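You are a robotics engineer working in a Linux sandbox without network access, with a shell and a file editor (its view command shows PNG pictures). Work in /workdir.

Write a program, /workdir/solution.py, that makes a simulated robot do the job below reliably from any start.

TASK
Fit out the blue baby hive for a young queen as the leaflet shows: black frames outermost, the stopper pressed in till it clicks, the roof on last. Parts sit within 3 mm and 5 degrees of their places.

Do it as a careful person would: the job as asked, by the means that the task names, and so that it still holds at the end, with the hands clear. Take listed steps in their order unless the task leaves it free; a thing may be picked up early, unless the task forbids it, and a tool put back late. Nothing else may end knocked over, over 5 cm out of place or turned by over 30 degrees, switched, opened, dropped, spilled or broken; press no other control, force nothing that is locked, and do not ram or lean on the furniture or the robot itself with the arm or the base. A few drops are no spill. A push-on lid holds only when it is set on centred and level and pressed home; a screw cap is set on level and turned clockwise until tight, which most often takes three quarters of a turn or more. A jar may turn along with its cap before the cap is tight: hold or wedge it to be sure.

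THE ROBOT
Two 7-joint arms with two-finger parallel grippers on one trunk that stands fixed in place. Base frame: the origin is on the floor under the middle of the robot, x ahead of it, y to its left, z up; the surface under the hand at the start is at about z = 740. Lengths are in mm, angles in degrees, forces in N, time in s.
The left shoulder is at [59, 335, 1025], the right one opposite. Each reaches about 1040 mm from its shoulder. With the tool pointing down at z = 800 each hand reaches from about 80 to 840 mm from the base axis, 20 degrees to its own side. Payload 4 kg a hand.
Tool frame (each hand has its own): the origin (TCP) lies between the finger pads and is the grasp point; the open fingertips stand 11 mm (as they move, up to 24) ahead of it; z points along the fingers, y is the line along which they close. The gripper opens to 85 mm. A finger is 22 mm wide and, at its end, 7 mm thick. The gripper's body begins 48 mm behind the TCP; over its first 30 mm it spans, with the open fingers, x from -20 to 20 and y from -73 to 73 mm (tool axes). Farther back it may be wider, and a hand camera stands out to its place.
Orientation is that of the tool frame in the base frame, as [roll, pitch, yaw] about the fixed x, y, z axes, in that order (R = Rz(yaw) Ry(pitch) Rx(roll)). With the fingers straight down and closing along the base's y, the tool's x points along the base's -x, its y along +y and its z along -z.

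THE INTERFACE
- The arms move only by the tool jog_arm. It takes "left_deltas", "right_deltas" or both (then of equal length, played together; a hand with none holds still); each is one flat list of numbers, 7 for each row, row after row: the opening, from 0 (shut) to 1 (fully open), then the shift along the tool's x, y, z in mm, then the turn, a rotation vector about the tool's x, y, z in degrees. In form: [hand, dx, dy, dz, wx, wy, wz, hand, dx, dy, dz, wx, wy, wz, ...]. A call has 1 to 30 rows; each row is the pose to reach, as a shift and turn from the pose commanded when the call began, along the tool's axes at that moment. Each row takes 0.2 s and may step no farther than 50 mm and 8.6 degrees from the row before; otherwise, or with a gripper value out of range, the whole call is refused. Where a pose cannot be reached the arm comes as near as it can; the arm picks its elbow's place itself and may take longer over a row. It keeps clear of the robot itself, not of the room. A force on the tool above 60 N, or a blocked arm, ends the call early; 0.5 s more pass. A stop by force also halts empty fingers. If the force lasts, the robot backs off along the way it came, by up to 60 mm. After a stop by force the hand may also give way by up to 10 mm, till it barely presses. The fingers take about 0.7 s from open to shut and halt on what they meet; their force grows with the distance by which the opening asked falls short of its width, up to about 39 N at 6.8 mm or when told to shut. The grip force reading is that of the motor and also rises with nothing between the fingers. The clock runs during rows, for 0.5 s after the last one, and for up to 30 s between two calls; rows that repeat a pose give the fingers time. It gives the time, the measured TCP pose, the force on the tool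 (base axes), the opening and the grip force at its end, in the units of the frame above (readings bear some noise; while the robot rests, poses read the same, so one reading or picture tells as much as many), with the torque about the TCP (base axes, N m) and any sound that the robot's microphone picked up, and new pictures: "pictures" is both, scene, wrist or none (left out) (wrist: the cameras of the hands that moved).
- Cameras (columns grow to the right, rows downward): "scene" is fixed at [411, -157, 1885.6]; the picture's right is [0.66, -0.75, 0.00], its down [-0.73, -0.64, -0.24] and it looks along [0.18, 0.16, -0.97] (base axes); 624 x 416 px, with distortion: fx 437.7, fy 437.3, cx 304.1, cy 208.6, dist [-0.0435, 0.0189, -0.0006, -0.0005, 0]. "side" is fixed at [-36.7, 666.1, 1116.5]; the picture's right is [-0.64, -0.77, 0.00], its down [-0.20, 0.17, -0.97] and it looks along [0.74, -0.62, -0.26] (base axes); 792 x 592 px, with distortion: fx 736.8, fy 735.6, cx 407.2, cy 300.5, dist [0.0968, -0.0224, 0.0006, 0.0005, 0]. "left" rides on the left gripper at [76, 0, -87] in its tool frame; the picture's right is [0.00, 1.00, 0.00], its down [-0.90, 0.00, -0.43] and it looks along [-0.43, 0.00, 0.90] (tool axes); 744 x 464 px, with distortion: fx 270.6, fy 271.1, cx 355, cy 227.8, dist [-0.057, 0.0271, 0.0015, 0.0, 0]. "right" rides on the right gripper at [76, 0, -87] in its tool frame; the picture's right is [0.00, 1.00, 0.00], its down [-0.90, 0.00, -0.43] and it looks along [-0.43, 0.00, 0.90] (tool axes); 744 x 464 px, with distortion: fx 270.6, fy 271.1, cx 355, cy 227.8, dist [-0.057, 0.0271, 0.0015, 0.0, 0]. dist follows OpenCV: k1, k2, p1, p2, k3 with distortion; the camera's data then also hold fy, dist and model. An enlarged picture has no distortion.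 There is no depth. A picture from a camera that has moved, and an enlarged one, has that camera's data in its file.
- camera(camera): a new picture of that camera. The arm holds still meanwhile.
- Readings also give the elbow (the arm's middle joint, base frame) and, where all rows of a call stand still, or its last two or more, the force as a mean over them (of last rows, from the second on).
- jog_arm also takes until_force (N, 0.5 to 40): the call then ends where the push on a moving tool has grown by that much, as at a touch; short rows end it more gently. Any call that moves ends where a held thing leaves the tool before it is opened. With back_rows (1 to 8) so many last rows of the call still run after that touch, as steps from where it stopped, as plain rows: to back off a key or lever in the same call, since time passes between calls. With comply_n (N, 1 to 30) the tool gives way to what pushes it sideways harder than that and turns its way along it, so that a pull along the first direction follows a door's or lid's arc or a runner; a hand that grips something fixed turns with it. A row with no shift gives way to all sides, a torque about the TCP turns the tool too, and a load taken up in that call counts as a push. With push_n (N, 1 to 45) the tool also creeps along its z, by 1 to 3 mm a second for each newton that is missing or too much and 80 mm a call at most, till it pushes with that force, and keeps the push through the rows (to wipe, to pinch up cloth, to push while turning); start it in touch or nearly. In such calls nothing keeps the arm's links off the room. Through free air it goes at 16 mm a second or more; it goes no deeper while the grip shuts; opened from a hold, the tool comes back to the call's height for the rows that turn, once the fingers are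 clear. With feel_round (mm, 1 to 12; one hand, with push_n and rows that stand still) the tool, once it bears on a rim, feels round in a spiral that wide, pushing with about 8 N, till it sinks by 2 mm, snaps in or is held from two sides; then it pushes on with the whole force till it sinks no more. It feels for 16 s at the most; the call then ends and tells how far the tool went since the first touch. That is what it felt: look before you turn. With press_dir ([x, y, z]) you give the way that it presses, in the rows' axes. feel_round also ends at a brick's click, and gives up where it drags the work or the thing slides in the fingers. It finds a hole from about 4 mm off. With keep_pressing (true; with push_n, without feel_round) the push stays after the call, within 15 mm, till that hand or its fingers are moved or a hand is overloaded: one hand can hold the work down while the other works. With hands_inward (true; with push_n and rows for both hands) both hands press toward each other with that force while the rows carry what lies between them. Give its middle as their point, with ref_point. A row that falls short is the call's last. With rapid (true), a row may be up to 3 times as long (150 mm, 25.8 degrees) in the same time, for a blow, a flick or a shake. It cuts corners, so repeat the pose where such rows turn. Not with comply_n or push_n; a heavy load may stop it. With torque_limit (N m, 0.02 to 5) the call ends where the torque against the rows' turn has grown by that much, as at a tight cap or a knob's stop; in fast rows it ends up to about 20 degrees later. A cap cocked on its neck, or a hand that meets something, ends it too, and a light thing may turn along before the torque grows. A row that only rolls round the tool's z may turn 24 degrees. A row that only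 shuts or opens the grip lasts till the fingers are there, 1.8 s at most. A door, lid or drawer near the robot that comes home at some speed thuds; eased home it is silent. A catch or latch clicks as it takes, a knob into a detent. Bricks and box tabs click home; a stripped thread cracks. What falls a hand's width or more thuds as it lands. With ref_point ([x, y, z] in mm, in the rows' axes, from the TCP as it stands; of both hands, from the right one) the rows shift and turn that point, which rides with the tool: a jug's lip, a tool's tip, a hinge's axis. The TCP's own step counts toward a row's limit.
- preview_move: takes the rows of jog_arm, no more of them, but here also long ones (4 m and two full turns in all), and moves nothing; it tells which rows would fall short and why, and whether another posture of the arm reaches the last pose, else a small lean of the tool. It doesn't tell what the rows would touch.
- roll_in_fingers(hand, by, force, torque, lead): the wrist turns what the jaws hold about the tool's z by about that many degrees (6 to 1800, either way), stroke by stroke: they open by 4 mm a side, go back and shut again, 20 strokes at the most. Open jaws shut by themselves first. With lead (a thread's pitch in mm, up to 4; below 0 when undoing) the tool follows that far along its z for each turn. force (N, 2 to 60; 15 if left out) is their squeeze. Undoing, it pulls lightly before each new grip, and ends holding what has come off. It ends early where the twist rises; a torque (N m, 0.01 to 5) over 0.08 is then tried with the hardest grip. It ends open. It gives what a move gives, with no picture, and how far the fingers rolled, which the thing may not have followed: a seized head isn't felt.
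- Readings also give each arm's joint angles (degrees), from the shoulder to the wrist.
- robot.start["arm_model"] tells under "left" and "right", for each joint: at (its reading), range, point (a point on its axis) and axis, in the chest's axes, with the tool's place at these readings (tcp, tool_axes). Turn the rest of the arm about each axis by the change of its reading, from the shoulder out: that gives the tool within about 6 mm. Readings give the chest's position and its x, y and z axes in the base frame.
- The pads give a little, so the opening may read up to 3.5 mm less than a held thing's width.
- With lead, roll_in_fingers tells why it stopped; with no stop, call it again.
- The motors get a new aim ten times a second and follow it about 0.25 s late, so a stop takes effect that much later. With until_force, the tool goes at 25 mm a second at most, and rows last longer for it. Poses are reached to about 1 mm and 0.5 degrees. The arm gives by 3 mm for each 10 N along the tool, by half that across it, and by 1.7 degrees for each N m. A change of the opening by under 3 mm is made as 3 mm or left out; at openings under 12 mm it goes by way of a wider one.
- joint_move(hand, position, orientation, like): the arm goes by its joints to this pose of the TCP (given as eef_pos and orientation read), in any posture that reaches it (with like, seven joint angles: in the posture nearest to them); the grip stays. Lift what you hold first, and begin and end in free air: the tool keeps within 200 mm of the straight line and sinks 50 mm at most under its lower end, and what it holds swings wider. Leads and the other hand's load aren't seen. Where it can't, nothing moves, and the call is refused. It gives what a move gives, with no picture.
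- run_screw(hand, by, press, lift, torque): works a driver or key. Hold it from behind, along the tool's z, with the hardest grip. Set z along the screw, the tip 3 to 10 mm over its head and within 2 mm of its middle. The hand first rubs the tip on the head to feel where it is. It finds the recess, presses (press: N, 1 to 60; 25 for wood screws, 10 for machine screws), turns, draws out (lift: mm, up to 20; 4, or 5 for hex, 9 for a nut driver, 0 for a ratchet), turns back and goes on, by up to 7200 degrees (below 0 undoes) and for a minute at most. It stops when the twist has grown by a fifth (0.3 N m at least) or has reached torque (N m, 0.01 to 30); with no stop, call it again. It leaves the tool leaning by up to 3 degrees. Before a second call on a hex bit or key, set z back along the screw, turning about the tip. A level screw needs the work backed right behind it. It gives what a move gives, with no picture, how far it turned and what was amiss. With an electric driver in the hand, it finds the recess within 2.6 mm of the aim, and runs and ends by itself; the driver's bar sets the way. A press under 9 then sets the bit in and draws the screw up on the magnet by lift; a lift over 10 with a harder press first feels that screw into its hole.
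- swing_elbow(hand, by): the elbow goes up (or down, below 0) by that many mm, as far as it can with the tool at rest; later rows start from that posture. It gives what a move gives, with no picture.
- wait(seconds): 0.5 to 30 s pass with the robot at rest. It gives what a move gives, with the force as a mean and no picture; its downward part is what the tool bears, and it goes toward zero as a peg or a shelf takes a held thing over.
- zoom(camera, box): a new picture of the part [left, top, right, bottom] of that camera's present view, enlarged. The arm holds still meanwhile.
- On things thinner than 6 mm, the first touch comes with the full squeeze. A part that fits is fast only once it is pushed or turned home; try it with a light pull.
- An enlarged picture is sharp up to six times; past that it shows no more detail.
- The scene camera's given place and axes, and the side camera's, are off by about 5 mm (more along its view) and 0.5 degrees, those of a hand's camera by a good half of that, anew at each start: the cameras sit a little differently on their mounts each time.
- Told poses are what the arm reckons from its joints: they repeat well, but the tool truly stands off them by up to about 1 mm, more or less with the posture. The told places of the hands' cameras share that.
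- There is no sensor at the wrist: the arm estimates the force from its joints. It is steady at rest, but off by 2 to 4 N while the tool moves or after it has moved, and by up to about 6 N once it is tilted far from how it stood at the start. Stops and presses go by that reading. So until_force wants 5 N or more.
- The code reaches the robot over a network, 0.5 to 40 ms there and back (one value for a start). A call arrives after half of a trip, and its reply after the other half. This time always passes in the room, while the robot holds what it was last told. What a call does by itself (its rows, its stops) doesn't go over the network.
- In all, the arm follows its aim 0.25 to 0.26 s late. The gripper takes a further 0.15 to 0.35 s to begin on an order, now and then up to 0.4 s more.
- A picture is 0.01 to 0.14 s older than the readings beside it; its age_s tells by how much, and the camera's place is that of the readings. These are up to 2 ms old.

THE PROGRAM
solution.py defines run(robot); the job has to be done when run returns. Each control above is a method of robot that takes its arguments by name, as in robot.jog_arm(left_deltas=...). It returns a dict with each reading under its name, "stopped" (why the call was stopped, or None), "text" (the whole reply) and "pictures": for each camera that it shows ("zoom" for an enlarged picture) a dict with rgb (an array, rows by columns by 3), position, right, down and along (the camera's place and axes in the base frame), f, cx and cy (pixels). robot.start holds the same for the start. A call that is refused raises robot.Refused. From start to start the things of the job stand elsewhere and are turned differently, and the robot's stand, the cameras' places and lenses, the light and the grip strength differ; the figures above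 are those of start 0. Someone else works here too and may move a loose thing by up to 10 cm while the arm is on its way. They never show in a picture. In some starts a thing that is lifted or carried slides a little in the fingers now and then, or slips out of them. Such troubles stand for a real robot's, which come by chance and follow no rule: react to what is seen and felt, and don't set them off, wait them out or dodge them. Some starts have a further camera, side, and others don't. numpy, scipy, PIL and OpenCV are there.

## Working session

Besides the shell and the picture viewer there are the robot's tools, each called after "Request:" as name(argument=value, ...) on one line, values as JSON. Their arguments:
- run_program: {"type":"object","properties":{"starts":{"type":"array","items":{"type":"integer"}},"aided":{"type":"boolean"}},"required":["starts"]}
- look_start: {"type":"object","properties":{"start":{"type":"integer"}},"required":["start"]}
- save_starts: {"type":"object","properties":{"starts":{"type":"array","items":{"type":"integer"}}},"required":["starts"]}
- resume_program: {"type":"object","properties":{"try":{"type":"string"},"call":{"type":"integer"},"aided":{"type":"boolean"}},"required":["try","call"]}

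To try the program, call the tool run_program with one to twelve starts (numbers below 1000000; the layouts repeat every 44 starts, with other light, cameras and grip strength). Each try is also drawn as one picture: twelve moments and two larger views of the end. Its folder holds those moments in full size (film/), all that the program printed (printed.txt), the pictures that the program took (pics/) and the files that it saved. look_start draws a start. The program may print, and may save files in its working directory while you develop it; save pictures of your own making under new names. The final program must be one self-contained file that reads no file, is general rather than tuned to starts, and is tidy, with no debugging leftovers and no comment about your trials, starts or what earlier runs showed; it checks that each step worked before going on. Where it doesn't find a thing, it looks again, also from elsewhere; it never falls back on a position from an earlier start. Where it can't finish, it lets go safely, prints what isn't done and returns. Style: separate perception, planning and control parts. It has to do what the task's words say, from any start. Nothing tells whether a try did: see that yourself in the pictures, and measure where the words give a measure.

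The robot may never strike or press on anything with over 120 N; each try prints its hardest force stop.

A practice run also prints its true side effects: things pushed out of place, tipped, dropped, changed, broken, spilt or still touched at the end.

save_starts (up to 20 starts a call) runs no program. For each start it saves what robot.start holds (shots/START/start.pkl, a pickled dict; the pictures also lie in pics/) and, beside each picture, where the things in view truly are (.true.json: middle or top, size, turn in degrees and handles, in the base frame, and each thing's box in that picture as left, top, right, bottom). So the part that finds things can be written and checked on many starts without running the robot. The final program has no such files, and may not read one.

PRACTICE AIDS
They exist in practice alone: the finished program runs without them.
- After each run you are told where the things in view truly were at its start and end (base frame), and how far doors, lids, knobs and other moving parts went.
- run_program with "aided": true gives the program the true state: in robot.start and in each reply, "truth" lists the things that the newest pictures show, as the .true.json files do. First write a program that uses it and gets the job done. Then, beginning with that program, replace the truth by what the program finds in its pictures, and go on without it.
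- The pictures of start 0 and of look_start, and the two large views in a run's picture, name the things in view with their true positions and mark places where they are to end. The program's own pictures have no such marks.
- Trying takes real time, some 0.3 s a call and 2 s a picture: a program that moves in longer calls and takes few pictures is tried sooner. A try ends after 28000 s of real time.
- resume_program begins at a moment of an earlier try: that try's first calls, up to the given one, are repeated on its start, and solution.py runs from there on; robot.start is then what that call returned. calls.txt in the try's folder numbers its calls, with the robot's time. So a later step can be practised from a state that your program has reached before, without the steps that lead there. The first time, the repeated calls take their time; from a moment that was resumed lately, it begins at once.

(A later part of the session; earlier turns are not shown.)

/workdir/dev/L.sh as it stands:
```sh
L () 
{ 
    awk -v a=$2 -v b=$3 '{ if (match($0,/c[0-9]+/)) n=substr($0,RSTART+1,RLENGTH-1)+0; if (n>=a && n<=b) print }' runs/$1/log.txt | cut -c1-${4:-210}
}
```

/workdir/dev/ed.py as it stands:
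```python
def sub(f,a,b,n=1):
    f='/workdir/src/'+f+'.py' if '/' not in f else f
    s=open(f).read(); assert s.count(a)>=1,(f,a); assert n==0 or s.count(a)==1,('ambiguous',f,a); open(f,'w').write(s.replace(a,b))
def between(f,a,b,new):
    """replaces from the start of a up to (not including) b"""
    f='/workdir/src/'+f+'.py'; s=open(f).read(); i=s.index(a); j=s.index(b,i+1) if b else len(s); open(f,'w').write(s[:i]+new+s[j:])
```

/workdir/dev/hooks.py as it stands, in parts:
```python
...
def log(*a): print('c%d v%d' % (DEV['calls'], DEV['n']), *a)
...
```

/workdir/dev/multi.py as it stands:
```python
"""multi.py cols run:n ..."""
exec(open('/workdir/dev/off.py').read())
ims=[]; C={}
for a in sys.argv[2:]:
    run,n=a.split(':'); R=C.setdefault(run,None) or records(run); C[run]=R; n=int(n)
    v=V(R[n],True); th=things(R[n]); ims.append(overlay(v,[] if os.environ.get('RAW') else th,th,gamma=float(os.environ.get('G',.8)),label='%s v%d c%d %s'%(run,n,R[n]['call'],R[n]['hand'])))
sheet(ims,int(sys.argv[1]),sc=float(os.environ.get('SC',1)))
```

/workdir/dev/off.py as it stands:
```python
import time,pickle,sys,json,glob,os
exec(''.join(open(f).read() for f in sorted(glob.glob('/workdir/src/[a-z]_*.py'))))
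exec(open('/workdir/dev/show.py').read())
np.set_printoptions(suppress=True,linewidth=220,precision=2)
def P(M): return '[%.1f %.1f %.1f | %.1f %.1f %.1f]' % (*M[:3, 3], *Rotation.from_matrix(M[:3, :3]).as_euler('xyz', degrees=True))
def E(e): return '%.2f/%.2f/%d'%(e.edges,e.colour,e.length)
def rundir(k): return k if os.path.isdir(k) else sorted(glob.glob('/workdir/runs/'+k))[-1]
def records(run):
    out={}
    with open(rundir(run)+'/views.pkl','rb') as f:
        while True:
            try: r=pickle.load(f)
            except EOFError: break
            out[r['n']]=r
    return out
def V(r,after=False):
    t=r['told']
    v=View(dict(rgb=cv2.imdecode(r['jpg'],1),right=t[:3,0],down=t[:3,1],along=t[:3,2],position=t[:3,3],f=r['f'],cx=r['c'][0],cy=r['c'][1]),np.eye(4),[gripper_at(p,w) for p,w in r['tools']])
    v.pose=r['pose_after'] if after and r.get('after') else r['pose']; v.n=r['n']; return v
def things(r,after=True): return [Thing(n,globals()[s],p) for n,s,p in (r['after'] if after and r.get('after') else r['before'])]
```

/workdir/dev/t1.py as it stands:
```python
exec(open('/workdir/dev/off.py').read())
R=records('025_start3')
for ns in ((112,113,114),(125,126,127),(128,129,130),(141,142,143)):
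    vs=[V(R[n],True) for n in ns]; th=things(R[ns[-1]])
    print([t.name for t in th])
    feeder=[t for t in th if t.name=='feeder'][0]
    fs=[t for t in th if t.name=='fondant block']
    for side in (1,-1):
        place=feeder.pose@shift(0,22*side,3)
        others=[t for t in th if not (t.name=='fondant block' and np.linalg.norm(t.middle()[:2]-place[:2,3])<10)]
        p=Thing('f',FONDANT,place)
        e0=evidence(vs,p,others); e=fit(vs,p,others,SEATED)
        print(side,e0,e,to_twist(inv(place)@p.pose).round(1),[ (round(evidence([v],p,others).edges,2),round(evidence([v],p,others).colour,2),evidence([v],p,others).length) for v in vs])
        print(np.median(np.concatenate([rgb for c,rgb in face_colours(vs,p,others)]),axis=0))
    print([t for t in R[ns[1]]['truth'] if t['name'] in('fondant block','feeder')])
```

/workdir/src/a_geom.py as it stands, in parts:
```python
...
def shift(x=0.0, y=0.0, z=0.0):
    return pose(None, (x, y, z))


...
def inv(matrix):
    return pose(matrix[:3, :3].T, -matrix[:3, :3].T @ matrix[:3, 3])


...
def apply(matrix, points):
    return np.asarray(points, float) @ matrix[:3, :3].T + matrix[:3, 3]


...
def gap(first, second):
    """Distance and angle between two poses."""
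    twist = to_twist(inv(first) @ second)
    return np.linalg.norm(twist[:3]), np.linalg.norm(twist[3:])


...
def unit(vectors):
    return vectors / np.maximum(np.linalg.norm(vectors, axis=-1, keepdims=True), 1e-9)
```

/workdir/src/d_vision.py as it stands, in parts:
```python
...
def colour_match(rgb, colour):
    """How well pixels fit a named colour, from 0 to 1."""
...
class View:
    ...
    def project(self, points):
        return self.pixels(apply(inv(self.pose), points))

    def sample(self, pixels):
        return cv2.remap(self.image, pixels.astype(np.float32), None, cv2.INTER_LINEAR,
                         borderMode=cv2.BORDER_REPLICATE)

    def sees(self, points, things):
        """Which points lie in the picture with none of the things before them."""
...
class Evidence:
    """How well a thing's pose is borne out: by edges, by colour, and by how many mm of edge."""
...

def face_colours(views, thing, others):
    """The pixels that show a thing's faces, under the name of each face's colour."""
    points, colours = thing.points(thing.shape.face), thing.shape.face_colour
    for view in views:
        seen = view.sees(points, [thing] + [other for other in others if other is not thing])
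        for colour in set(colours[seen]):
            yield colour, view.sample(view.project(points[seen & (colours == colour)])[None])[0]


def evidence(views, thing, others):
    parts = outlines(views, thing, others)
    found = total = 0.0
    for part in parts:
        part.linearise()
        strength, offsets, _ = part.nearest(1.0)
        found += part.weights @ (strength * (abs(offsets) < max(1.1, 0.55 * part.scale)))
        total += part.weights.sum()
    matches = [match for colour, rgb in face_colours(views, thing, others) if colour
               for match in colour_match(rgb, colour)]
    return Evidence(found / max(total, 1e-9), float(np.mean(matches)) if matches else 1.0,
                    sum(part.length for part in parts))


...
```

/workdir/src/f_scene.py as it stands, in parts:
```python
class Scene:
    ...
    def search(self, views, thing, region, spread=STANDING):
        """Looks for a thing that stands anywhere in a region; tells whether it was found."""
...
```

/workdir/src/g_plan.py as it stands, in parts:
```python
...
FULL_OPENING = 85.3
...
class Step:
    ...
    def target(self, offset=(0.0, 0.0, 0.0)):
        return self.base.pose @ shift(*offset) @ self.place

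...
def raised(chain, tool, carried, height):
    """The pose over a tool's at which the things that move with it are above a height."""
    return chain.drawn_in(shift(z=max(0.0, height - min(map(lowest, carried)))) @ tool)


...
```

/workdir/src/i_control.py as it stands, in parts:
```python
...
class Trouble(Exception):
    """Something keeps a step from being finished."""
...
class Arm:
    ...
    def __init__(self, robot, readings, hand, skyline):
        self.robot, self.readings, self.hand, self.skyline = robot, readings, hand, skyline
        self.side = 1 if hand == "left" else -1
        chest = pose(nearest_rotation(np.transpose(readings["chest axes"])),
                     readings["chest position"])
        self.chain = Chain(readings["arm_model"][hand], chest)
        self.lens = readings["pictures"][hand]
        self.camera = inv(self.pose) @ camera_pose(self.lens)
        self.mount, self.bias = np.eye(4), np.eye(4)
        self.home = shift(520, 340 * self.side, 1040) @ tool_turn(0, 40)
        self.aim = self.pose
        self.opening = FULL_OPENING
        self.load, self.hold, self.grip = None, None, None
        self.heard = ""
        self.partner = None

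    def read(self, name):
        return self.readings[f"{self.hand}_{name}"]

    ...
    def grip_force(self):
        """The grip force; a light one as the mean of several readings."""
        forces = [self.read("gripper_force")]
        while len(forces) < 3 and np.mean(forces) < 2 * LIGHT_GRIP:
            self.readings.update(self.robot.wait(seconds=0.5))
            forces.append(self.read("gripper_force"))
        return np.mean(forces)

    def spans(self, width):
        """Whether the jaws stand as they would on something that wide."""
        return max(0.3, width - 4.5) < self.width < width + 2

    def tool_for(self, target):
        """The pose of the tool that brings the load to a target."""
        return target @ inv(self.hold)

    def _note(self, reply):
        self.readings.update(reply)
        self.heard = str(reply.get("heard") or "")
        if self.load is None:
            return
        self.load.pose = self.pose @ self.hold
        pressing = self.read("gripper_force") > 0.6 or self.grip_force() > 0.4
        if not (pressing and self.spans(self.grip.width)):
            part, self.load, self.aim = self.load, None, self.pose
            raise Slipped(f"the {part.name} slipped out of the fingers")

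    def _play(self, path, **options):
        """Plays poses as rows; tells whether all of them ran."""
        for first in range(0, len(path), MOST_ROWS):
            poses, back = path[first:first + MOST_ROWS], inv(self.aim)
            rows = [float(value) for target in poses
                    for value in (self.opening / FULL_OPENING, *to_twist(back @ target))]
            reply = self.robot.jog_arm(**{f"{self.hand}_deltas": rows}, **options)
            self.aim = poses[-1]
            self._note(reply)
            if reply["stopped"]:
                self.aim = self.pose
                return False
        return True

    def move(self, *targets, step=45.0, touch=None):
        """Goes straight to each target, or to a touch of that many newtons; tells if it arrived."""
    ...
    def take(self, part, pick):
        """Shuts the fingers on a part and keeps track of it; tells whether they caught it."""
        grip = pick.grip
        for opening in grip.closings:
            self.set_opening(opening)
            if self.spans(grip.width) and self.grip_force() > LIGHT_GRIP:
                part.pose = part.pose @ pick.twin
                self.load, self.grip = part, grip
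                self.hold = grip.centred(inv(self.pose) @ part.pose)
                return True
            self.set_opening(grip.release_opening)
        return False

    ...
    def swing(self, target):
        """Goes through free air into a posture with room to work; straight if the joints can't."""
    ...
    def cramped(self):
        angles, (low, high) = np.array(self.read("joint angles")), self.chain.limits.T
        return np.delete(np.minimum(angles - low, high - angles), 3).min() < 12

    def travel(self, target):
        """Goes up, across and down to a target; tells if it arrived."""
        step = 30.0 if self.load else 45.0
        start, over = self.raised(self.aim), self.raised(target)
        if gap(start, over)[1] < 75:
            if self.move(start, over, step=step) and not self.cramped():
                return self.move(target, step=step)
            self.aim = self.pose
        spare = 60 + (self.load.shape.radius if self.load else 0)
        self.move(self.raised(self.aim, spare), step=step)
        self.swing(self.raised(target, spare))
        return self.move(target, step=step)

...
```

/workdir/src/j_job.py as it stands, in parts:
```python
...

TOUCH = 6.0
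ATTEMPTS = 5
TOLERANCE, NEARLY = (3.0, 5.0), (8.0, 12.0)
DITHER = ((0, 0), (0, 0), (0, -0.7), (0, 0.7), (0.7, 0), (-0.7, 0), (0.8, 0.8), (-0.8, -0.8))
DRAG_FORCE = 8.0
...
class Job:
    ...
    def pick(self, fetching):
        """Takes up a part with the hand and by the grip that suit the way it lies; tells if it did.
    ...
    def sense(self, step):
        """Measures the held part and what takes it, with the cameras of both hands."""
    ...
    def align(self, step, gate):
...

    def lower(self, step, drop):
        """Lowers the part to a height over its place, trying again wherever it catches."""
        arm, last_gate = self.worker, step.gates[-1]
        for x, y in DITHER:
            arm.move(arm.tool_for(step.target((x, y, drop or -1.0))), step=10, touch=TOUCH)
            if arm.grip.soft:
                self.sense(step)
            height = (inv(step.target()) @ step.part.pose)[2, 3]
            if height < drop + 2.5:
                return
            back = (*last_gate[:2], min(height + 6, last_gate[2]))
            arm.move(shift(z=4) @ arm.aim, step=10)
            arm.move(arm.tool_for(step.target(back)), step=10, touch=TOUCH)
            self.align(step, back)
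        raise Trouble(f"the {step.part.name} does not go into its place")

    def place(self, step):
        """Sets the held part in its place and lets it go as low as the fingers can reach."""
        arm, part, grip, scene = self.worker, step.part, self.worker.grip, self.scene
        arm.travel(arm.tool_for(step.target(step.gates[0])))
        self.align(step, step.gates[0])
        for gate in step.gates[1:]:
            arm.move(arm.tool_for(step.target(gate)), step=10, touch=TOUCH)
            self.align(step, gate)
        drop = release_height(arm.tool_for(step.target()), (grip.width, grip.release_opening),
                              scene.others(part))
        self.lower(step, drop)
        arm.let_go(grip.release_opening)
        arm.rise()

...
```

```bash
cd /workdir; . dev/L.sh; grep 'stopped in row' runs/025_start8/log.txt | cut -c1-12,120-400 | sed -n 1,40p | head -30; L 025_start8 735 775 200 | grep -v 'track hive' | cut -c1-190;  SC=1 python3 dev/multi.py 2 025_start8:176 025_start8:177 025_start8:180 025_start8:181
```

```text
   .c642 jogce': 6.0} stopped in row 4 (left hand): the force on the tool changed by as much as was asked; the commanded pose now lies on the row's line, as far along as the tool got {'stopped in row 4 (left hand)': "the force on the tool changed by as much as was asked; the commanded pose no
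   .c648 jogrce': 6.0} stopped in row 3 (left hand): the force on the tool changed by as much as was asked; the commanded pose now lies on the row's line, as far along as the tool got {'stopped in row 3 (left hand)': "the force on the tool changed by as much as was asked; the commanded pose n
   .c654 jogce': 6.0} stopped in row 3 (left hand): the force on the tool changed by as much as was asked; the commanded pose now lies on the row's line, as far along as the tool got {'stopped in row 3 (left hand)': "the force on the tool changed by as much as was asked; the commanded pose no
   .c660 jogrce': 6.0} stopped in row 3 (left hand): the force on the tool changed by as much as was asked; the commanded pose now lies on the row's line, as far along as the tool got {'stopped in row 3 (left hand)': "the force on the tool changed by as much as was asked; the commanded pose n
   .c666 jogce': 6.0} stopped in row 3 (left hand): the force on the tool changed by as much as was asked; the commanded pose now lies on the row's line, as far along as the tool got {'stopped in row 3 (left hand)': "the force on the tool changed by as much as was asked; the commanded pose no
   .c672 jogce': 6.0} stopped in row 3 (left hand): the force on the tool changed by as much as was asked; the commanded pose now lies on the row's line, as far along as the tool got {'stopped in row 3 (left hand)': "the force on the tool changed by as much as was asked; the commanded pose no
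   .c678 jogrce': 6.0} stopped in row 3 (left hand): the force on the tool changed by as much as was asked; the commanded pose now lies on the row's line, as far along as the tool got {'stopped in row 3 (left hand)': "the force on the tool changed by as much as was asked; the commanded pose n
   .c684 jogce': 6.0} stopped in row 3 (left hand): the force on the tool changed by as much as was asked; the commanded pose now lies on the row's line, as far along as the tool got {'stopped in row 3 (left hand)': "the force on the tool changed by as much as was asked; the commanded pose no
   .c756 jogce': 6.0} stopped in row 4 (left hand): the force on the tool changed by as much as was asked; the commanded pose now lies on the row's line, as far along as the tool got {'stopped in row 4 (left hand)': "the force on the tool changed by as much as was asked; the commanded pose no
   .c735 jog_a l t1377 [614.2, 268.6, 833.1] w 11.9 34.7 F [0.7, 0.7, -0.3] q [-31, 57, -60, 125, 132, 54, -113]   
   .c736 jog_a r t1378 [520.2, -340.1, 1039.9] w 85.3 0.1 F [0.7, -1.0, -1.0] q [-73, 35, -103, 122, 75, 48, -66]   
   .c737 joint r t1384 [654.4, -261.0, 967.1] w 85.3 0.1 F [0.8, -1.2, -0.3] q [-48, 62, -48, 85, 140, -53, -62]   
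   .c738 jog_a r t1385 [654.4, -261.2, 952.9] w 85.3 0.1 F [1.8, -2.4, -0.1] q [-48, 64, -48, 85, 139, -53, -60]   
   .c739 jog_a l t1390 [651.5, -21.5, 953.3] w 11.9 34.5 F [0.5, 0.8, 1.2] q [15, 55, -59, 68, 76, 75, -84]   
   .c740 jog_a l t1391 [652.0, -20.9, 954.1] w 11.9 35.4 F [0.8, 0.5, 0.7] q [15, 55, -59, 68, 76, 75, -84]   
   .c743 jog_a l t1394 [615.8, 33.2, 942.4] w 11.9 35.2 F [0.9, 1.4, 1.9] q [10, 48, -56, 92, 87, 68, -104]   
   .c744 jog_a l t1394 [615.8, 33.2, 942.3] w 11.9 34.5 F [0.8, 1.6, 1.9] q [10, 48, -57, 92, 87, 68, -104]   
c746 v205 track entrance slide True ['0.93/0.97/168', '0.78/0.93/325'] 
c746 v205   sense entrance slide [  0.28 -11.99 127.87   0.13   0.41  -0.03] bias [ 1.16  0.7   0.66  0.03 -0.06 -0.13] hold [-0.7 -30.0 62.4 | 179.6 -39.9 90.2]
   .c747 jog_a l t1396 [615.8, 33.6, 942.5] w 11.9 35.6 F [1.1, 1.3, 1.5] q [10, 48, -57, 92, 86, 68, -104] {'until_force': 6.0}  
   .c748 jog_a l t1401 [623.8, 35.5, 855.7] w 11.9 34.5 F [-0.1, 1.7, 2.4] q [12, 55, -51, 96, 96, 64, -114] {'until_force': 6.0}  
c750 v207 track entrance slide True ['0.95/1.00/165', '0.82/0.98/313'] 
c750 v207   sense entrance slide [-0.77 -4.29 40.71 -0.32  0.17  0.16] bias [ 1.    0.78  0.72  0.03 -0.05 -0.16] hold [-0.4 -30.1 62.7 | 179.5 -39.9 90.1]
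   .c751 jog_a l t1402 [623.8, 35.5, 855.9] w 11.9 34.7 F [-0.2, 1.9, 2.3] q [12, 55, -51, 96, 96, 64, -114] {'until_force': 6.0}  
   .c752 jog_a l t1404 [627.9, 36.0, 848.7] w 11.9 34.5 F [-0.2, 0.8, 1.5] q [12, 56, -50, 96, 97, 64, -115] {'until_force': 6.0}  
c754 v209 track entrance slide True ['0.84/1.00/168', '0.80/0.83/310'] 
c754 v209   sense entrance slide [-0.43 -0.09 34.54 -0.13 -0.07  0.1 ] bias [ 1.02  0.54  1.2   0.03 -0.04 -0.13] hold [-0.5 -29.7 61.5 | 179.4 -40.0 90.3]
   .c755 jog_a l t1405 [627.7, 36.0, 847.9] w 11.9 34.6 F [0.2, 1.0, 1.7] q [12, 56, -50, 96, 98, 63, -115] {'until_force': 6.0}  
c755 v209 lower entrance slide 0.0
   .c756 jog_a l t1407 [628.1, 35.7, 839.6] w 11.9 34.8 F [0.0, 1.5, 0.1] q [12, 57, -50, 96, 99, 63, -117] {'until_force': 6.0} stopped in row 4 (left hand): the force on the tool changed b
   .c757 jog_a l t1408 [628.0, 35.7, 843.5] w 11.9 34.7 F [0.4, 1.6, 1.4] q [12, 56, -50, 96, 98, 63, -116]   
   .c758 jog_a l t1409 [627.9, 35.8, 845.4] w 11.9 34.4 F [0.8, 1.7, 1.7] q [12, 56, -50, 96, 98, 63, -116] {'until_force': 6.0}  
c760 v211 track entrance slide True ['0.79/0.98/169', '0.84/0.83/312'] 
c760 v211   sense entrance slide [-0.44  0.08 31.21  0.14 -0.01  0.25] bias [ 1.16  0.68  0.99  0.03 -0.03 -0.14] hold [-0.7 -29.9 61.8 | 179.3 -40.1 90.2]
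   .c761 jog_a l t1410 [627.6, 35.5, 845.9] w 11.9 34.6 F [0.7, 1.3, 1.8] q [12, 56, -50, 96, 98, 63, -116] {'until_force': 6.0}  
   .c762 jog_a l t1412 [627.2, 35.9, 813.5] w 11.9 35.0 F [0.7, 2.0, 3.0] q [13, 59, -48, 97, 102, 62, -120] {'until_force': 6.0}  
   .c763 jog_a l t1414 [627.1, 35.1, 812.7] w 16.8 0.0 F [1.0, 0.7, 2.2] q [13, 59, -48, 97, 102, 62, -120]   
   .c764 jog_a l t1417 [627.9, 35.5, 906.2] w 16.8 0.1 F [0.1, 1.6, 1.3] q [11, 50, -53, 94, 91, 64, -108]   
   .c765 jog_a l t1420 [627.8, 35.5, 906.0] w 85.3 0.0 F [0.0, 1.5, 1.3] q [11, 50, -53, 94, 91, 64, -108]   
   .c766 jog_a l t1421 [567.1, 66.7, 906.8] w 85.3 0.0 F [0.7, 1.1, 0.6] q [4, 47, -60, 99, 79, 64, -102]   
   .c767 jog_a l t1422 [567.1, 66.5, 906.6] w 85.3 0.1 F [0.6, 1.1, 0.7] q [4, 47, -60, 99, 79, 64, -102]   
   .c769 jog_a l t1424 [578.2, -13.2, 906.4] w 85.3 0.0 F [-0.2, 0.7, 1.3] q [15, 52, -58, 86, 78, 70, -100]   
   .c770 jog_a l t1425 [578.3, -12.9, 906.7] w 85.3 0.1 F [-0.1, 0.6, 1.3] q [15, 52, -58, 86, 78, 70, -100]   
c772 v214 inspect entrance slide True [-0.39 -0.7  -0.4   1.41 -0.33  0.02]
c772 v214 ====== vent slide
c772 v214 plan vent slide L own w12.0 ax0 cost 1.5 skew0 open26 [550.1 272.9 811.4 | -179.9 -31.9 -3.6] (array([ 0., -0., -0.]), array([ 0., -0., -0.])) cpu 0.1
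   .c773 jog_a l t1430 [545.2, 193.4, 896.2] w 85.3 0.0 F [0.7, 0.0, 1.0] q [-22, 40, -65, 120, 90, 47, -95]   
   .c774 jog_a l t1430 [545.2, 193.1, 896.0] w 85.3 0.0 F [0.8, 0.1, 1.1] q [-22, 40, -65, 120, 90, 47, -95]   
c775 v215 confirm vent slide True [578.5 270.3 749.7 | 3.4 0.5 -93.5] 0.83/0.94/246
```

View /workdir/m.png

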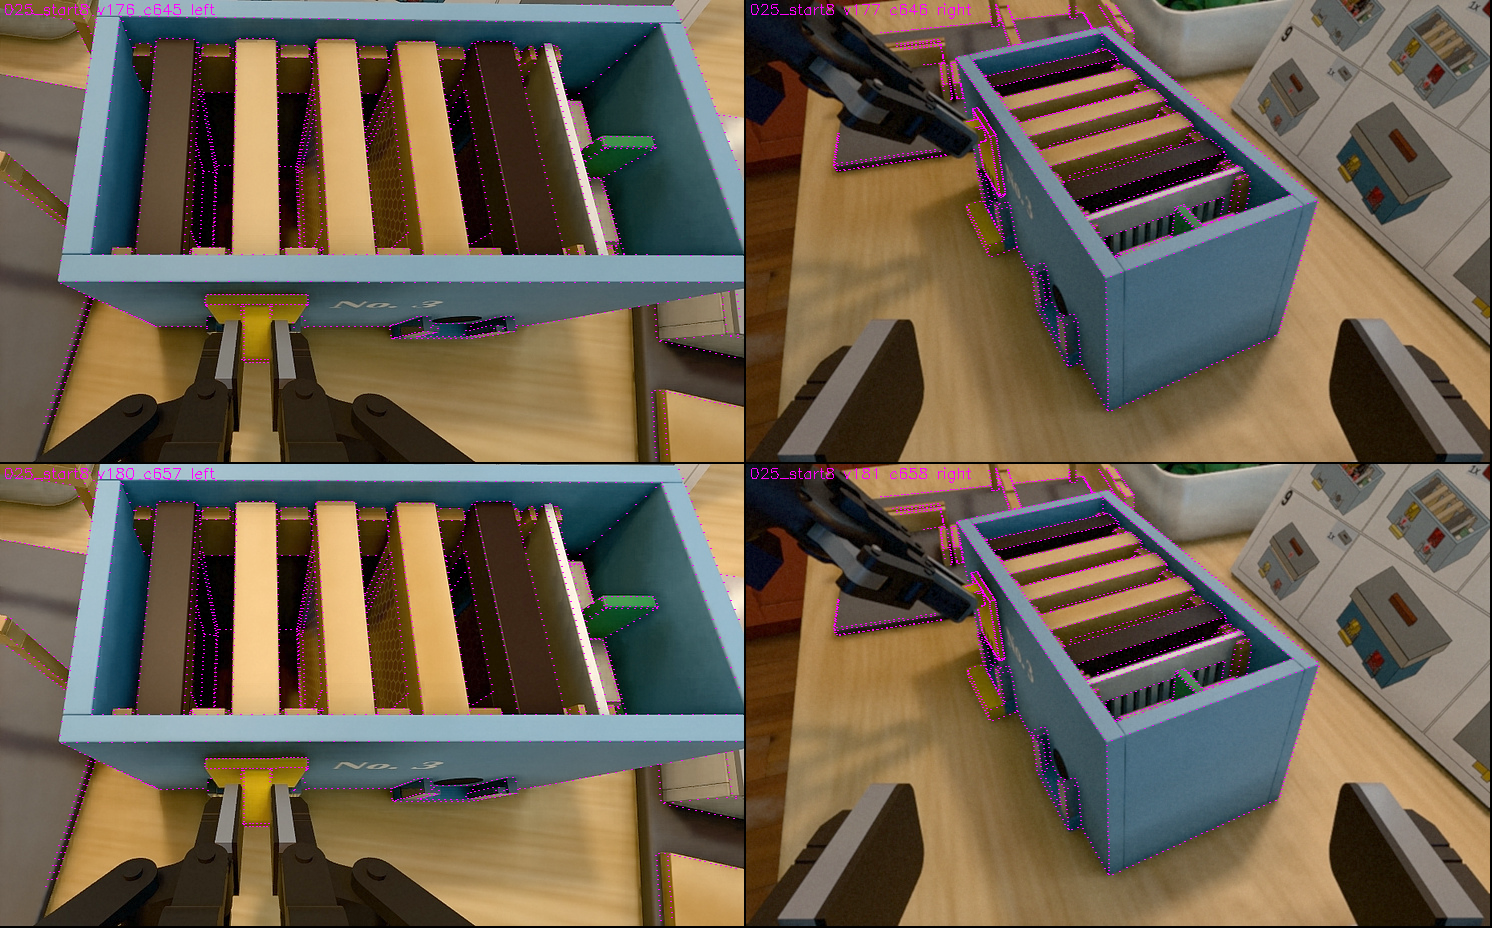

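```bash
cd /workdir; cat > dev/c1.py <<'E'
import glob,re,collections,sys
st=collections.defaultdict(list)
for d in sorted(glob.glob('/workdir/runs/0*')):
    if d.split('/')[-1][:3]<(sys.argv[1] if len(sys.argv)>1 else '014'): continue
    try: L=open(d+'/log.txt').read().splitlines()
    except: continue
    i=0
    while i<len(L):
        m=re.match(r'c\d+ v\d+ lower (.*) ([\d.]+)$',L[i])
        if m:
            n=0;j=i+1;h=[]
            while j<len(L) and not re.search(r' inspect | lower |^! c|======',L[j]):
                if '  sense' in L[j]: n+=1; h.append(re.search(r'\[(.*?)\]',L[j]).group(1).split()[2])
                j+=1
            if 'fondant' in m.group(1): n-=1
            st[m.group(1)].append((n,d.split('/')[-1],h[:2]))
        i+=1
for k,v in st.items(): print(k,len(v),[x for x in v if x[0]>0])
E
python3 dev/c1.py 010
```

```text
queen excluder 22 []
feeder 21 []
fondant block 39 [(5, '024_start2', ['64.5', '72.57'])]
black frame 40 [(1, '018_start9', ['24.1']), (15, '025_start7', ['72.43', '73.39'])]
comb frame 71 [(8, '020_start2', ['14.41', '14.25']), (8, '020_start2', ['14.64', '14.25']), (8, '020_start2', ['14.23', '14.66']), (8, '020_start2', ['14.67', '14.34']), (8, '020_start2', ['15.13', '15.15']), (8, '020_start2', ['14.45', '14.39']), (8, '020_start2', ['14.63', '14.3']), (8, '020_start2', ['14.83', '14.72']), (2, '025_start7', ['14.55', '14.24']), (8, '025_start7', ['14.35', '14.35']), (8, '025_start7', ['14.22', '14.83']), (8, '025_start7', ['14.04', '14.6']), (8, '025_start7', ['13.86', '14.46']), (32, '025_start7', ['85.4', '85.45']), (32, '025_start7', ['85.61', '85.45']), (32, '025_start7', ['85.87', '85.95'])]
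entrance slide 20 [(7, '018_start13', ['31.66', '30.6']), (3, '018_start15', ['31.25', '31.32']), (3, '020_start0', ['30.54', '30.39']), (3, '020_start13', ['31.49', '30.77']), (8, '025_start8', ['31.62', '31.65']), (1, '025_start8', ['31.21'])]
vent slide 19 []
inner cover 22 [(2, '018_start10', ['9.77', '10.18']), (8, '025_start7', ['13.8', '13.77']), (8, '025_start7', ['13.1', '13.74']), (8, '025_start7', ['13.1', '13.44']), (8, '025_start7', ['13.2', '13.7']), (8, '025_start7', ['13.87', '13.75'])]
stopper 17 [(1, '018_start15', ['9.98'])]
roof 21 [(8, '020_start0', ['18.3', '18.42']), (8, '020_start0', ['18.4', '18.84']), (8, '020_start0', ['19.33', '18.42']), (8, '020_start0', ['18.23', '18.57']), (1, '020_start13', ['17.55'])]
```

```bash
cd /workdir; . dev/L.sh; L 025_start7 1000 1014 330 | grep '\.c'; grep -h -o "{'[a-z].*" runs/0{18,20,21,22,23,24,25}*/log.txt | sed -e "s/[0-9.-]\+/N/g" | cut -c1-260 | sort | uniq -c | sort -rn | head -40
```

```text
   .c1000 jog_a l t1852 [799.6, 44.8, 954.7] w 85.3 0.2 F [-0.6, -0.1, 0.6] q [32, 58, 37, 39, 144, -64, -167]   
   .c1001 joint l t1862 [799.7, 44.9, 955.1] w 85.3 0.0 F [-0.4, -1.1, -0.3] q [6, 67, -69, 38, 68, 72, -20]   
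   .c1002 jog_a l t1863 [798.7, 44.1, 894.6] w 85.3 0.1 F [-0.5, -2.1, -0.1] q [4, 70, -68, 44, 71, 66, -25]   
   .c1004 jog_a l t1867 [716.1, -85.1, 895.4] w 85.3 0.2 F [-0.5, -0.4, -0.5] q [47, 75, -22, 32, 82, 84, -103]   {'left hand out of reach, approached as far as the arm can': 'row 15 (row 15: the arm would meet the other arm; short by 3.0 mm and 1.0 degrees)'}
   .c1005 jog_a l t1868 [716.2, -85.1, 898.6] w 85.3 0.0 F [-0.2, -1.1, -0.7] q [47, 75, -23, 32, 82, 84, -103]   {'left hand out of reach, approached as far as the arm can': 'row 1 (row 1: the arm would meet the other arm; short by 12.0 mm and 0.0 degrees)'}
   .c1008 jog_a l t1868 [716.2, -84.9, 898.2] w 85.3 0.0 F [-0.2, -1.2, -0.8] q [47, 75, -23, 32, 82, 84, -103]   {'left hand out of reach, approached as far as the arm can': 'row 1 (row 1: the arm would meet the other arm; short by 3.0 mm and 2.0 degrees)'}
   .c1009 jog_a l t1870 [716.0, -86.5, 847.4] w 85.3 0.1 F [0.1, -0.8, 10.7] q [47, 79, -21, 33, 82, 81, -108]   
   .c1011 jog_a l t1873 [696.5, 85.0, 841.0] w 85.7 0.1 F [-1.5, -5.5, 2.6] q [-1, 53, -32, 109, 159, 36, -141]   
   .c1012 jog_a l t1875 [699.0, 89.0, 955.6] w 85.3 0.0 F [-0.6, -1.3, -1.5] q [0, 37, -28, 106, 147, 18, -136]   
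   .c1013 joint l t1878 [693.1, 86.7, 955.5] w 85.3 0.1 F [1.2, -0.7, 0.6] q [-20, 58, -72, 107, 126, 47, -92]   
   .c1014 jog_a l t1880 [692.9, 86.1, 897.5] w 85.3 0.1 F [-0.3, -0.9, 1.9] q [-19, 65, -69, 109, 135, 51, -97]   
   2192 {'until_force': N}  
    321 {'until_force': N} stopped in row N (left hand): the force on the tool changed by as much as was asked; the commanded pose now lies on the row's line, as far along as the tool got {'stopped in row N (left hand)': "the force on the tool changed by as much as wa
    175 {'stops so far': 'N, the hardest at N N'}
    104 {'until_force': N} stopped in row N (right hand): the force on the tool changed by as much as was asked; the commanded pose now lies on the row's line, as far along as the tool got {'stopped in row N (right hand)': "the force on the tool changed by as much as 
     40 {'heard': 'thud'}
     35 {'push_n': N}  
     33 {'until_force': N}  {'stops so far': 'N, the hardest at N N'}
     19 {'right hand out of reach, approached as far as the arm can': 'row N (row N: joint N at its end (N is at the shoulder); short by N mm and N degrees)'}
     19 {'left hand out of reach, approached as far as the arm can': 'row N (row N: joint N at its end (N is at the shoulder); short by N mm and N degrees)'}
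     17 {'left hand out of reach, approached as far as the arm can': 'row N (row N: the arm would meet the other arm; short by N mm and N degrees)'}
     15 {'push_n': N}  {'heard': 'snap'}
      6 {'stopped in row N (left hand)': 'the held thing left the tool; the commanded pose is now the measured one'}
      5 {'until_force': N}  {'right hand out of reach, approached as far as the arm can': "row N (row N: the arm would meet the robot's body; short by N mm and N degrees)"}
      5 {'left hand out of reach, approached as far as the arm can': 'row N (row N: joint N, N at its end (N is at the shoulder); short by N mm and N degrees)'}
      4 {'until_force': N}  {'left hand out of reach, approached as far as the arm can': "row N (row N: the arm would meet the robot's body; short by N mm and N degrees)"}
      3 {'right hand out of reach, approached as far as the arm can': 'row N (row N: the arm would meet the other arm; short by N mm and N degrees)'}
      2 {'heard': 'thud', 'stopped in row N (left hand)': 'the held thing left the tool; the commanded pose is now the measured one'}
      1 {'until_force': N}  {'left hand out of reach, approached as far as the arm can': 'row N (row N: joint N, N at its end (N is at the shoulder); short by N mm and N degrees)'}
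      1 {'stops so far': 'N, the hardest at N N', 'stopped in row N (right hand)': 'the arm was blocked (hand on the other arm); the commanded pose is now the measured one'}
      1 {'stops so far': 'N, the hardest at N N', 'stopped in row N (left hand)': 'the force on the tool passed its limit at N N (the readings are from after the stop) (hand on the other arm); the commanded pose is now the measured one'}
      1 {'stopped': None, 'text': 'right hand would fall short: row N, N (row N: joint N, N at its end (N is at the shoulder); short by N mm and N degrees; no clear posture reaches the last pose from here; it does with the tool turned by [N, N, N] degrees about the ba
      1 {'stopped': None, 'text': 'right hand would fall short: row N, N (row N: joint N, N at its end (N is at the shoulder); short by N mm and N degrees; another posture of the arm reaches the last pose)', 'right hand would fall short': 'row N, N (row N: joint N, N 
      1 {'stopped': None, 'text': "left hand would fall short: row N (row N: the arm would meet the robot's body; short by N mm and N degrees; no clear posture reaches the last pose from here; it does with the tool turned by [N, N, N] degrees about the base axes)", 'l
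      1 {'stopped in row N (right hand)': 'the held thing left the tool; the commanded pose is now the measured one'}
      1 {'right hand out of reach, approached as far as the arm can': 'row N (row N: joint N, N at its end (N is at the shoulder); short by N mm and N degrees)'}
      1 {'push_n': N}  {'stops so far': 'N, the hardest at N N'}
      1 {'push_n': N}  {'heard': 'snap', 'stops so far': 'N, the hardest at N N'}
      1 {'heard': 'thud, thud'}
      1 {'heard': 'thud', 'stopped in row N (right hand)': 'the held thing left the tool; the commanded pose is now the measured one'}
```

```bash
cd /workdir; grep -n 'on the other arm' runs/0*/log.txt | cut -c1-260; grep -c 'would meet the other' runs/0{18,20,21,22,23,24,25}*/log.txt | grep -v ':0'; grep -c 'out of reach' runs/018*/log.txt; grep -h -B1 -A2 'out of reach' runs/018*/log.txt | grep '\.c' | cut -c1-300 | head -40
```

```text
runs/020_start2/log.txt:1937:   .c1603 jog_a r t2783 [491.3, 152.9, 926.1] w 85.2 0.0 F [0.6, 0.6, 0.4] q [39, 55, -54, 87, 95, 82, -138]  stopped in row 21 (left hand): the force on the tool passed its limit at 62 N (the readings are from after the stop) (han
runs/020_start2/log.txt:1940:   .c1608 jog_a r t2787 [494.2, 186.4, 952.8] w 85.2 0.0 F [1.3, 2.2, 0.5] q [43, 56, -55, 76, 93, 85, -133]  stopped in row 4 (right hand): the arm was blocked (hand on the other arm); the commanded pose is now the measured one {'
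runs/018_start7/log.txt:1
runs/022_start0/log.txt:1
runs/025_start4/log.txt:9
runs/025_start7/log.txt:7
runs/025_start9/log.txt:3
runs/018_start0/log.txt:0
runs/018_start10/log.txt:0
runs/018_start11/log.txt:1
runs/018_start13/log.txt:1
runs/018_start15/log.txt:0
runs/018_start16/log.txt:0
runs/018_start2/log.txt:0
runs/018_start5/log.txt:0
runs/018_start6/log.txt:1
runs/018_start7/log.txt:5
runs/018_start8/log.txt:0
runs/018_start9/log.txt:0
   .c129 jog_a l t291 [646.4, -110.2, 1013.7] w 84.8 0.2 F [0.2, 0.3, -0.7] q [40, 63, -48, 19, 67, 96, -71]   
   .c130 jog_a l t292 [655.8, -118.8, 1012.8] w 84.8 0.0 F [0.3, 0.6, 0.3] q [46, 69, -45, 1, 68, 99, -62]   {'left hand out of reach, approached as far as the arm can': 'row 1 (row 1: joint 4 at its end (1 is at the shoulder); short by 7.0 mm and 0.0 degrees)'}
   .c572 joint r t861 [642.7, -63.0, 1061.8] w 85.3 0.0 F [0.5, 0.8, -0.7] q [14, 62, -80, 13, 63, 114, 83]   
   .c573 jog_a r t862 [656.2, -57.8, 1047.2] w 85.3 0.1 F [1.0, 1.3, -0.3] q [19, 64, -78, 4, 65, 115, 89]   {'right hand out of reach, approached as far as the arm can': 'row 2 (row 2: joint 4, 6 at its end (1 is at the shoulder); short by 25.0 mm and 0.0 degrees)'}
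   .c575 jog_a r t864 [584.1, -92.7, 1046.8] w 85.3 0.1 F [1.1, 1.0, 0.3] q [-4, 59, -88, 50, 55, 104, 64]   
   .c576 jog_a r t865 [584.1, -93.1, 1107.3] w 85.3 0.0 F [1.5, 1.4, -1.7] q [1, 55, -86, 37, 54, 112, 70]   
   .c535 jog_a r t839 [769.9, -107.6, 924.0] w 84.8 0.0 F [0.4, -1.3, 1.1] q [-9, 91, -110, 13, 45, 91, 86]   
   .c536 jog_a r t840 [776.5, -108.0, 924.2] w 84.8 0.0 F [-0.9, -1.6, 2.1] q [-4, 89, -110, 2, 45, 96, 91]   {'right hand out of reach, approached as far as the arm can': 'row 1 (row 1: joint 4 at its end (1 is at the shoulder); short by 11.0 mm and 0.0 degrees)'}
   .c538 jog_a r t842 [696.3, -112.5, 923.4] w 84.8 0.0 F [-0.4, -0.9, 2.6] q [-25, 96, -108, 53, 46, 75, 70]   
   .c539 jog_a r t843 [696.6, -113.0, 983.9] w 84.8 0.1 F [-1.0, 0.6, 0.4] q [-25, 90, -109, 51, 42, 78, 67]   
   .c211 jog_a l t385 [685.6, -178.1, 895.0] w 85.3 0.0 F [0.1, -1.1, -1.7] q [43, 76, -54, 16, 79, 82, -66]   
   .c212 jog_a l t386 [692.3, -185.7, 895.3] w 85.3 0.0 F [0.3, -2.5, -0.1] q [48, 80, -54, 1, 78, 84, -57]   {'left hand out of reach, approached as far as the arm can': 'row 1 (row 1: joint 4 at its end (1 is at the shoulder); short by 10.0 mm and 0.0 degrees)'}
   .c266 joint l t605 [555.8, -27.9, 962.1] w 85.3 0.1 F [-0.3, 0.3, -0.9] q [42, 68, -38, 18, 59, 118, -134]   
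   .c267 jog_a l t606 [562.8, -35.0, 953.1] w 85.3 0.0 F [-0.3, -0.6, -0.6] q [47, 70, -4, 9, 30, 118, -127]   {'left hand out of reach, approached as far as the arm can': 'row 2 (row 2: joint 6 at its end (1 is at the shoulder); short by 33.0 mm and 0.0 degrees)'}
   .c269 jog_a l t608 [484.1, -35.8, 951.1] w 85.3 0.1 F [0.2, -1.3, -0.9] q [50, 54, -6, 46, 26, 101, -146]   
   .c284 jog_a l t652 [461.8, -320.7, 898.5] w 85.3 0.0 F [-0.2, -1.0, 0.0] q [77, 82, -23, 19, 88, 92, -102]   
   .c285 jog_a l t654 [463.8, -333.6, 899.0] w 85.3 0.0 F [-0.5, -0.2, 0.4] q [80, 90, -22, 1, 87, 92, -92]   {'left hand out of reach, approached as far as the arm can': 'row 2 (row 2: joint 4 at its end (1 is at the shoulder); short by 32.0 mm and 0.0 degrees)'}
   .c306 joint l t703 [546.0, -49.0, 973.5] w 85.3 0.0 F [-0.6, -0.4, -0.6] q [46, 68, -38, 17, 62, 118, -138]   
   .c307 jog_a l t704 [552.1, -57.1, 963.8] w 85.3 0.0 F [-0.1, 0.2, -0.1] q [50, 71, -10, 8, 39, 118, -131]   {'left hand out of reach, approached as far as the arm can': 'row 2 (row 2: joint 6 at its end (1 is at the shoulder); short by 31.0 mm and 0.0 degrees)'}
   .c316 jog_a l t735 [443.5, -288.1, 910.5] w 85.3 0.1 F [0.9, -1.4, -0.4] q [68, 70, -36, 50, 95, 92, -114]   {'left hand out of reach, approached as far as the arm can': 'row 10 (row 10: the arm would meet the other arm; short by 4.0 mm and 1.0 degrees)'}
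   .c317 jog_a l t736 [443.8, -288.0, 971.0] w 85.3 0.0 F [0.1, -1.8, -0.2] q [68, 66, -38, 47, 94, 94, -108]   
```

```bash
cd /workdir; rm -rf src_v3; cp -r src src_v3; cat > dev/e1.py <<'E'
exec(open('/workdir/dev/ed.py').read())
sub('i_control','''            if reply["stopped"]:
                self.aim = self.pose''','''            if reply["stopped"] or "out of reach" in reply["text"] or gap(self.pose, self.aim)[0] > 10:
                self.aim = self.pose''')
sub('i_control','shift(520, 340 * self.side, 1040)','shift(500, 410 * self.side, 1150)')
sub('i_control','''            if self.move(start, over, step=step) and not self.cramped():
                return self.move(target, step=step)
            self.aim = self.pose
''','''            if self.move(start, over, step=step) and not self.cramped():
                return self.move(target, step=step)
''')
sub('i_control','''        self.swing(self.raised(target, spare))
        return self.move(target, step=step)''','''        self.swing(self.raised(target, spare))
        return self.move(over, target, step=step)''')
sub('i_control','''    def spans(self, width):
        """Whether the jaws stand as they would on something that wide."""
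        return max(0.3, width - 4.5) < self.width < width + 2
''','''    def spans(self, width, slack=2.0):
        """Whether the jaws stand as they would on something that wide, or wider by the slack."""
        return max(0.3, width - 4.5) < self.width < width + slack
''')
sub('i_control','self.spans(self.grip.width)):','self.spans(self.grip.width, FULL_OPENING)):')
sub('i_control','if self.spans(grip.width) and self.grip_force()','if self.spans(grip.width, 8 if pick.skew else 3) and self.grip_force()')
sub('j_job','''DITHER = ((0, 0), (0, 0), (0, -0.7), (0, 0.7), (0.7, 0), (-0.7, 0), (0.8, 0.8), (-0.8, -0.8))''',
 '''DITHER = ((0, 0), (0, 0.7), (0, -0.7), (0.8, 0), (-0.8, 0), (0, 1.4), (0, -1.4), (1.5, 0), (-1.5, 0))''')
between('j_job','    def lower(self','    def place(self','''    def lower(self, step, drop):
        """Lowers the part to a height over its place, trying again beside it wherever it catches."""
        arm, gate, touch = self.worker, step.gates[-1], TOUCH
        for x, y in DITHER:
            way = (gate[0] + x, gate[1] + y, gate[2]), (x, y, drop or -1.0)
            arm.move(*(arm.tool_for(step.target(offset)) for offset in way), step=10, touch=touch)
            if arm.grip.soft:
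                self.sense(step)
            height = (inv(step.target()) @ step.part.pose)[2, 3]
            if height < drop + 2.5:
                return
            gate = (*gate[:2], min(height + 6, step.gates[-1][2]))
            touch = TOUCH if arm.grip.soft else FIRM_TOUCH
            arm.move(shift(z=4) @ arm.aim, step=10)
            arm.move(arm.tool_for(step.target(gate)), step=10, touch=TOUCH)
            self.align(step, gate)
        raise Trouble(f"the {step.part.name} does not go into its place")

''')
sub('j_job','TOUCH = 6.0\n','TOUCH, FIRM_TOUCH = 6.0, 9.0\n')
between('d_vision','def face_colours','def evidence','''def face_colours(views, thing, others):
    """The pixels that show a thing's faces, with each face's colour and how squarely it is seen."""
    shape = thing.shape
    points, colours = thing.points(shape.face), shape.face_colour
    for view in views:
        seen = view.sees(points, [thing] + [other for other in others if other is not thing])
        facing = abs((unit(apply(inv(thing.pose), view.eye) - shape.face) * shape.face_normal).sum(1))
        for colour in set(colours[seen]):
            rows = seen & (colours == colour)
            yield colour, view.sample(view.project(points[rows])[None])[0], facing[rows]


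''')
sub('d_vision','''    matches = [match for colour, rgb in face_colours(views, thing, others) if colour
               for match in colour_match(rgb, colour)]
    return Evidence(found / max(total, 1e-9), float(np.mean(matches)) if matches else 1.0,
                    sum(part.length for part in parts))''','''    matched, area = np.sum([(1e-6, 1e-6)] + [
        (colour_match(rgb, colour) @ facing, facing.sum())
        for colour, rgb, facing in face_colours(views, thing, others) if colour], axis=0)
    return Evidence(found / max(total, 1e-9), matched / area, sum(part.length for part in parts))''')
sub('f_scene','for colour, rgb in face_colours','for colour, rgb, _ in face_colours')
E
python3 dev/e1.py; sed -i 's/for c,rgb in face_colours/for c,rgb,_ in face_colours/; /print(\[t/d' dev/t1.py; python3 dev/t1.py | cut -c1-230; grep '^!' runs/025_start1/log.txt | cut -c1-200; cat dev/h2.py
```

```text
1 Evidence(edges=np.float64(0.5589385516038564), colour=np.float64(0.8464865883406253), length=370.0) Evidence(edges=np.float64(0.7350520873432179), colour=np.float64(0.8562737854511024), length=354.0) [ 0.5 -0.8 -0.5 -0.4  0.4  0
[97.74 89.91 70.02]
-1 Evidence(edges=np.float64(0.48536034122383415), colour=np.float64(0.7199250825140803), length=496.0) Evidence(edges=np.float64(0.5405847507567084), colour=np.float64(0.7204311974448981), length=514.0) [ 0.9  1.4 -0.3 -0.1  0.3 
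[32.62 39.69 19.81]
1 Evidence(edges=np.float64(0.5558651727329136), colour=np.float64(0.8201273719808085), length=360.0) Evidence(edges=np.float64(0.6926563771408901), colour=np.float64(0.819092192536032), length=322.0) [-0.3 -1.1 -0.7 -0.8  0.9 -0.
[97.11 96.84 75.46]
-1 Evidence(edges=np.float64(0.44391600739580983), colour=np.float64(0.7279461969423375), length=490.0) Evidence(edges=np.float64(0.5298369019494756), colour=np.float64(0.7411865210326579), length=498.0) [ 0.1  0.4  0.  -0.   0.1 
[40.55 58.19 24.05]
1 Evidence(edges=np.float64(0.5943577853936771), colour=np.float64(0.8401671390069618), length=360.0) Evidence(edges=np.float64(0.6712854859048286), colour=np.float64(0.8180755694596925), length=310.0) [-0.  -0.6 -0.6 -0.4  0.9 -0
[90.19 89.25 67.25]
-1 Evidence(edges=np.float64(0.4872537934227297), colour=np.float64(0.728132607502698), length=490.0) Evidence(edges=np.float64(0.5044305678728628), colour=np.float64(0.7331207890433429), length=474.0) [ 0.1  0.9 -0.4 -0.6  1.   0
[37.11 41.32 22.84]
1 Evidence(edges=np.float64(0.5335243437939376), colour=np.float64(0.8017770800031003), length=360.0) Evidence(edges=np.float64(0.7236726006935271), colour=np.float64(0.8280188225590012), length=350.0) [-0.8 -1.6 -0.2 -1.1  0.9  0
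[86.28 84.07 72.62]
-1 Evidence(edges=np.float64(0.38593516472536016), colour=np.float64(0.7292098205982631), length=490.0) Evidence(edges=np.float64(0.5485500982857169), colour=np.float64(0.7369031306013154), length=502.0) [ 0.   0.2 -0.3 -1.   0.5 
[32.78 44.88 21.08]
! c63 DROP queen excluder at [644.  87. 928.]
! located c146 v42 queen excluder [675. 151. 785.] lean 21 err 0.5 tilt 21
! plan L any w4.0 ax0 cost 7.9 skew0 open18
! meet c166 v47 w4.0 ax0
! meet c189 v50 w4.0 ax0
! RECOVERED queen excluder
! c295 DROP fondant block at [701. -98. 918.]
! located c323 v82 fondant block [678.  41. 768.] lean 91 err 1.7 tilt 90
! plan L any w21.0 ax0 cost 5.0 skew3 open53
! meet c347 v87 w21.0 ax0
! meet c360 v89 w21.0 ax0
! meet c375 v91 w21.0 ax0
! inspect True fondant block [-0.38 -1.89 -1.67 -0.26  1.3  -0.82]
! RECOVERED fondant block
! c496 DROP black frame at [734. 269. 923.]
! located c526 v129 black frame [742. 287. 803.] lean 5 err 0.6 tilt 5
! RECOVERED black frame
! c636 DROP comb frame at [701.  52. 923.]
! located c665 v170 comb frame [699.  60. 862.] lean 92 err 1.4 tilt 90
! plan L any w10.6 ax2 cost 28.7 skew0 open25
! take_up failed c688
! plan L any w10.6 ax2 cost 28.7 skew0 open25
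! take_up failed c712
! plan L any w10.6 ax2 cost 28.7 skew0 open25
! take_up failed c735
! plan L any w10.6 ax2 cost 28.7 skew0 open25
! take_up failed c759
! plan R any w10.6 ax2 cost 48.5 skew0 open25
! take_up failed c784
! plan R any w10.6 ax2 cost 48.5 skew0 open25
! located c826 v202 comb frame [699.  61. 861.] lean 90 err 0.9 tilt 90
! plan R any w10.6 ax2 cost 32.4 skew0 open25
! meet c848 v207 w18.0 ax0
! RECOVERED comb frame
! c909 DROP black frame at [719. 205. 923.]
! located c937 v228 black frame [729. 239. 790.] lean 179 err 1.1 tilt 180
! plan L any w18.0 ax0 cost 11.4 skew0 open32
! meet c958 v233 w18.0 ax0
! RECOVERED black frame
! c1025 DROP entrance slide at [600. 109. 907.]
! located c1056 v256 entrance slide [560.  12. 753.] lean 90 err 1.1 tilt 90
! RECOVERED entrance slide
! c1121 DROP vent slide at [555. 205. 907.]
! located c1149 v281 vent slide [549. 230. 774.] lean 4 err 0.4 tilt 3
! RECOVERED vent slide
! c1209 DROP inner cover at [664. -81. 892.]
! located c1239 v306 inner cover [ 656. -116.  867.] lean 0 err 1.4 tilt 0
! RECOVERED inner cover
"""h2.py run [view ids of last view...] : replays hunts"""
exec(open('/workdir/dev/off.py').read())
import re
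def load(run,name):
    out=[]
    with open(rundir(run)+'/'+name,'rb') as f:
        while True:
            try: out.append(pickle.load(f))
            except EOFError: return out
NAMES={'black frame': 'foundation frame', 'stopper': 'feed hole stopper', 'roof': 'hive roof'}
def mkscene(others):
    sc=Scene(); pool=[sc.hive,sc.board,*sc.inner_parts,*sc.top_parts]
    for n,s,p in others:
        if p[2,3]<0: continue
        t=[t for t in pool if t.name==n and t.pose is None][0]; t.pose=p
    return sc,pool
if __name__=='__main__':
  for arg in sys.argv[1:]:
    run,_,ids=arg.partition(':'); R=records(run); H=load(run,'hunts.pkl'); L=open(rundir(run)+'/log.txt').read()
    drops=[(int(c),n,np.array(p.split(),float)) for c,n,p in re.findall(r'! c(\d+) DROP (.*) at \[(.*)\]',L)]
    ims=[]
    for h in H:
        if ids and str(h['views'][-1]) not in ids.split(','): continue
        if len(h['views'])<4: continue
        sc,pool=mkscene(h['others']); part=[t for t in pool if t.name==h['name'] and t.pose is None][0]
        for c,b in h['pal'].items(): sc.palettes[part.shape][c].append(b)
        views=[V(R[n]) for n in h['views']]; call=R[h['views'][-1]]['call']
        T=[t for n in h['views'] for t in R[n]['truth'] or [] if t['name']==NAMES.get(part.name,part.name)]
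        T=[t for t in T if all(np.linalg.norm(o.middle()-t['centre'])>8 for o in sc.known() if o.name==part.name)]
        hints=h['hints']
        d=[d for d in drops if d[0]<call and d[1]==part.name]
        if not hints and d and hasattr(sc,'landing'):
            yaw=yaw_of(sc.hive.pose); last=shift(*d[-1][2])@turn('z',yaw+5)@shift(*-part.shape.centre)
            hints=[sc.landing(part.at(last))]+[s.target() for s in leaflet(sc) if s.part.name==part.name and s.base.pose is not None][:2]
        t0=time.time(); r=sc.hunt(views,part,h["low"],np.maximum(h["low"]+1,np.minimum(h["high"],(870,1e4,1e4))),hints or [shift(*(h["low"]+h["high"])/2)])
        def err(t): return min([np.linalg.norm(x['centre']-t.middle()) for x in T] or [-1])
        print(run[4:],h['views'][-1],part.name[:8],'tilt',T and T[-1]['tilt'],'%.0fs'%(time.time()-t0),' | '.join('e%.1f l%.0f %s'%(err(t),lean_of(t.pose),E(e)) for t,e in r[:3]),flush=True)
        if ids and r: ims+=[overlay(v,[r[0][0]],sc.known()+[r[0][0]],label=str(v.n)) for v in views[1::2]]
    if ims: sheet(ims,4,sc=.5)
```

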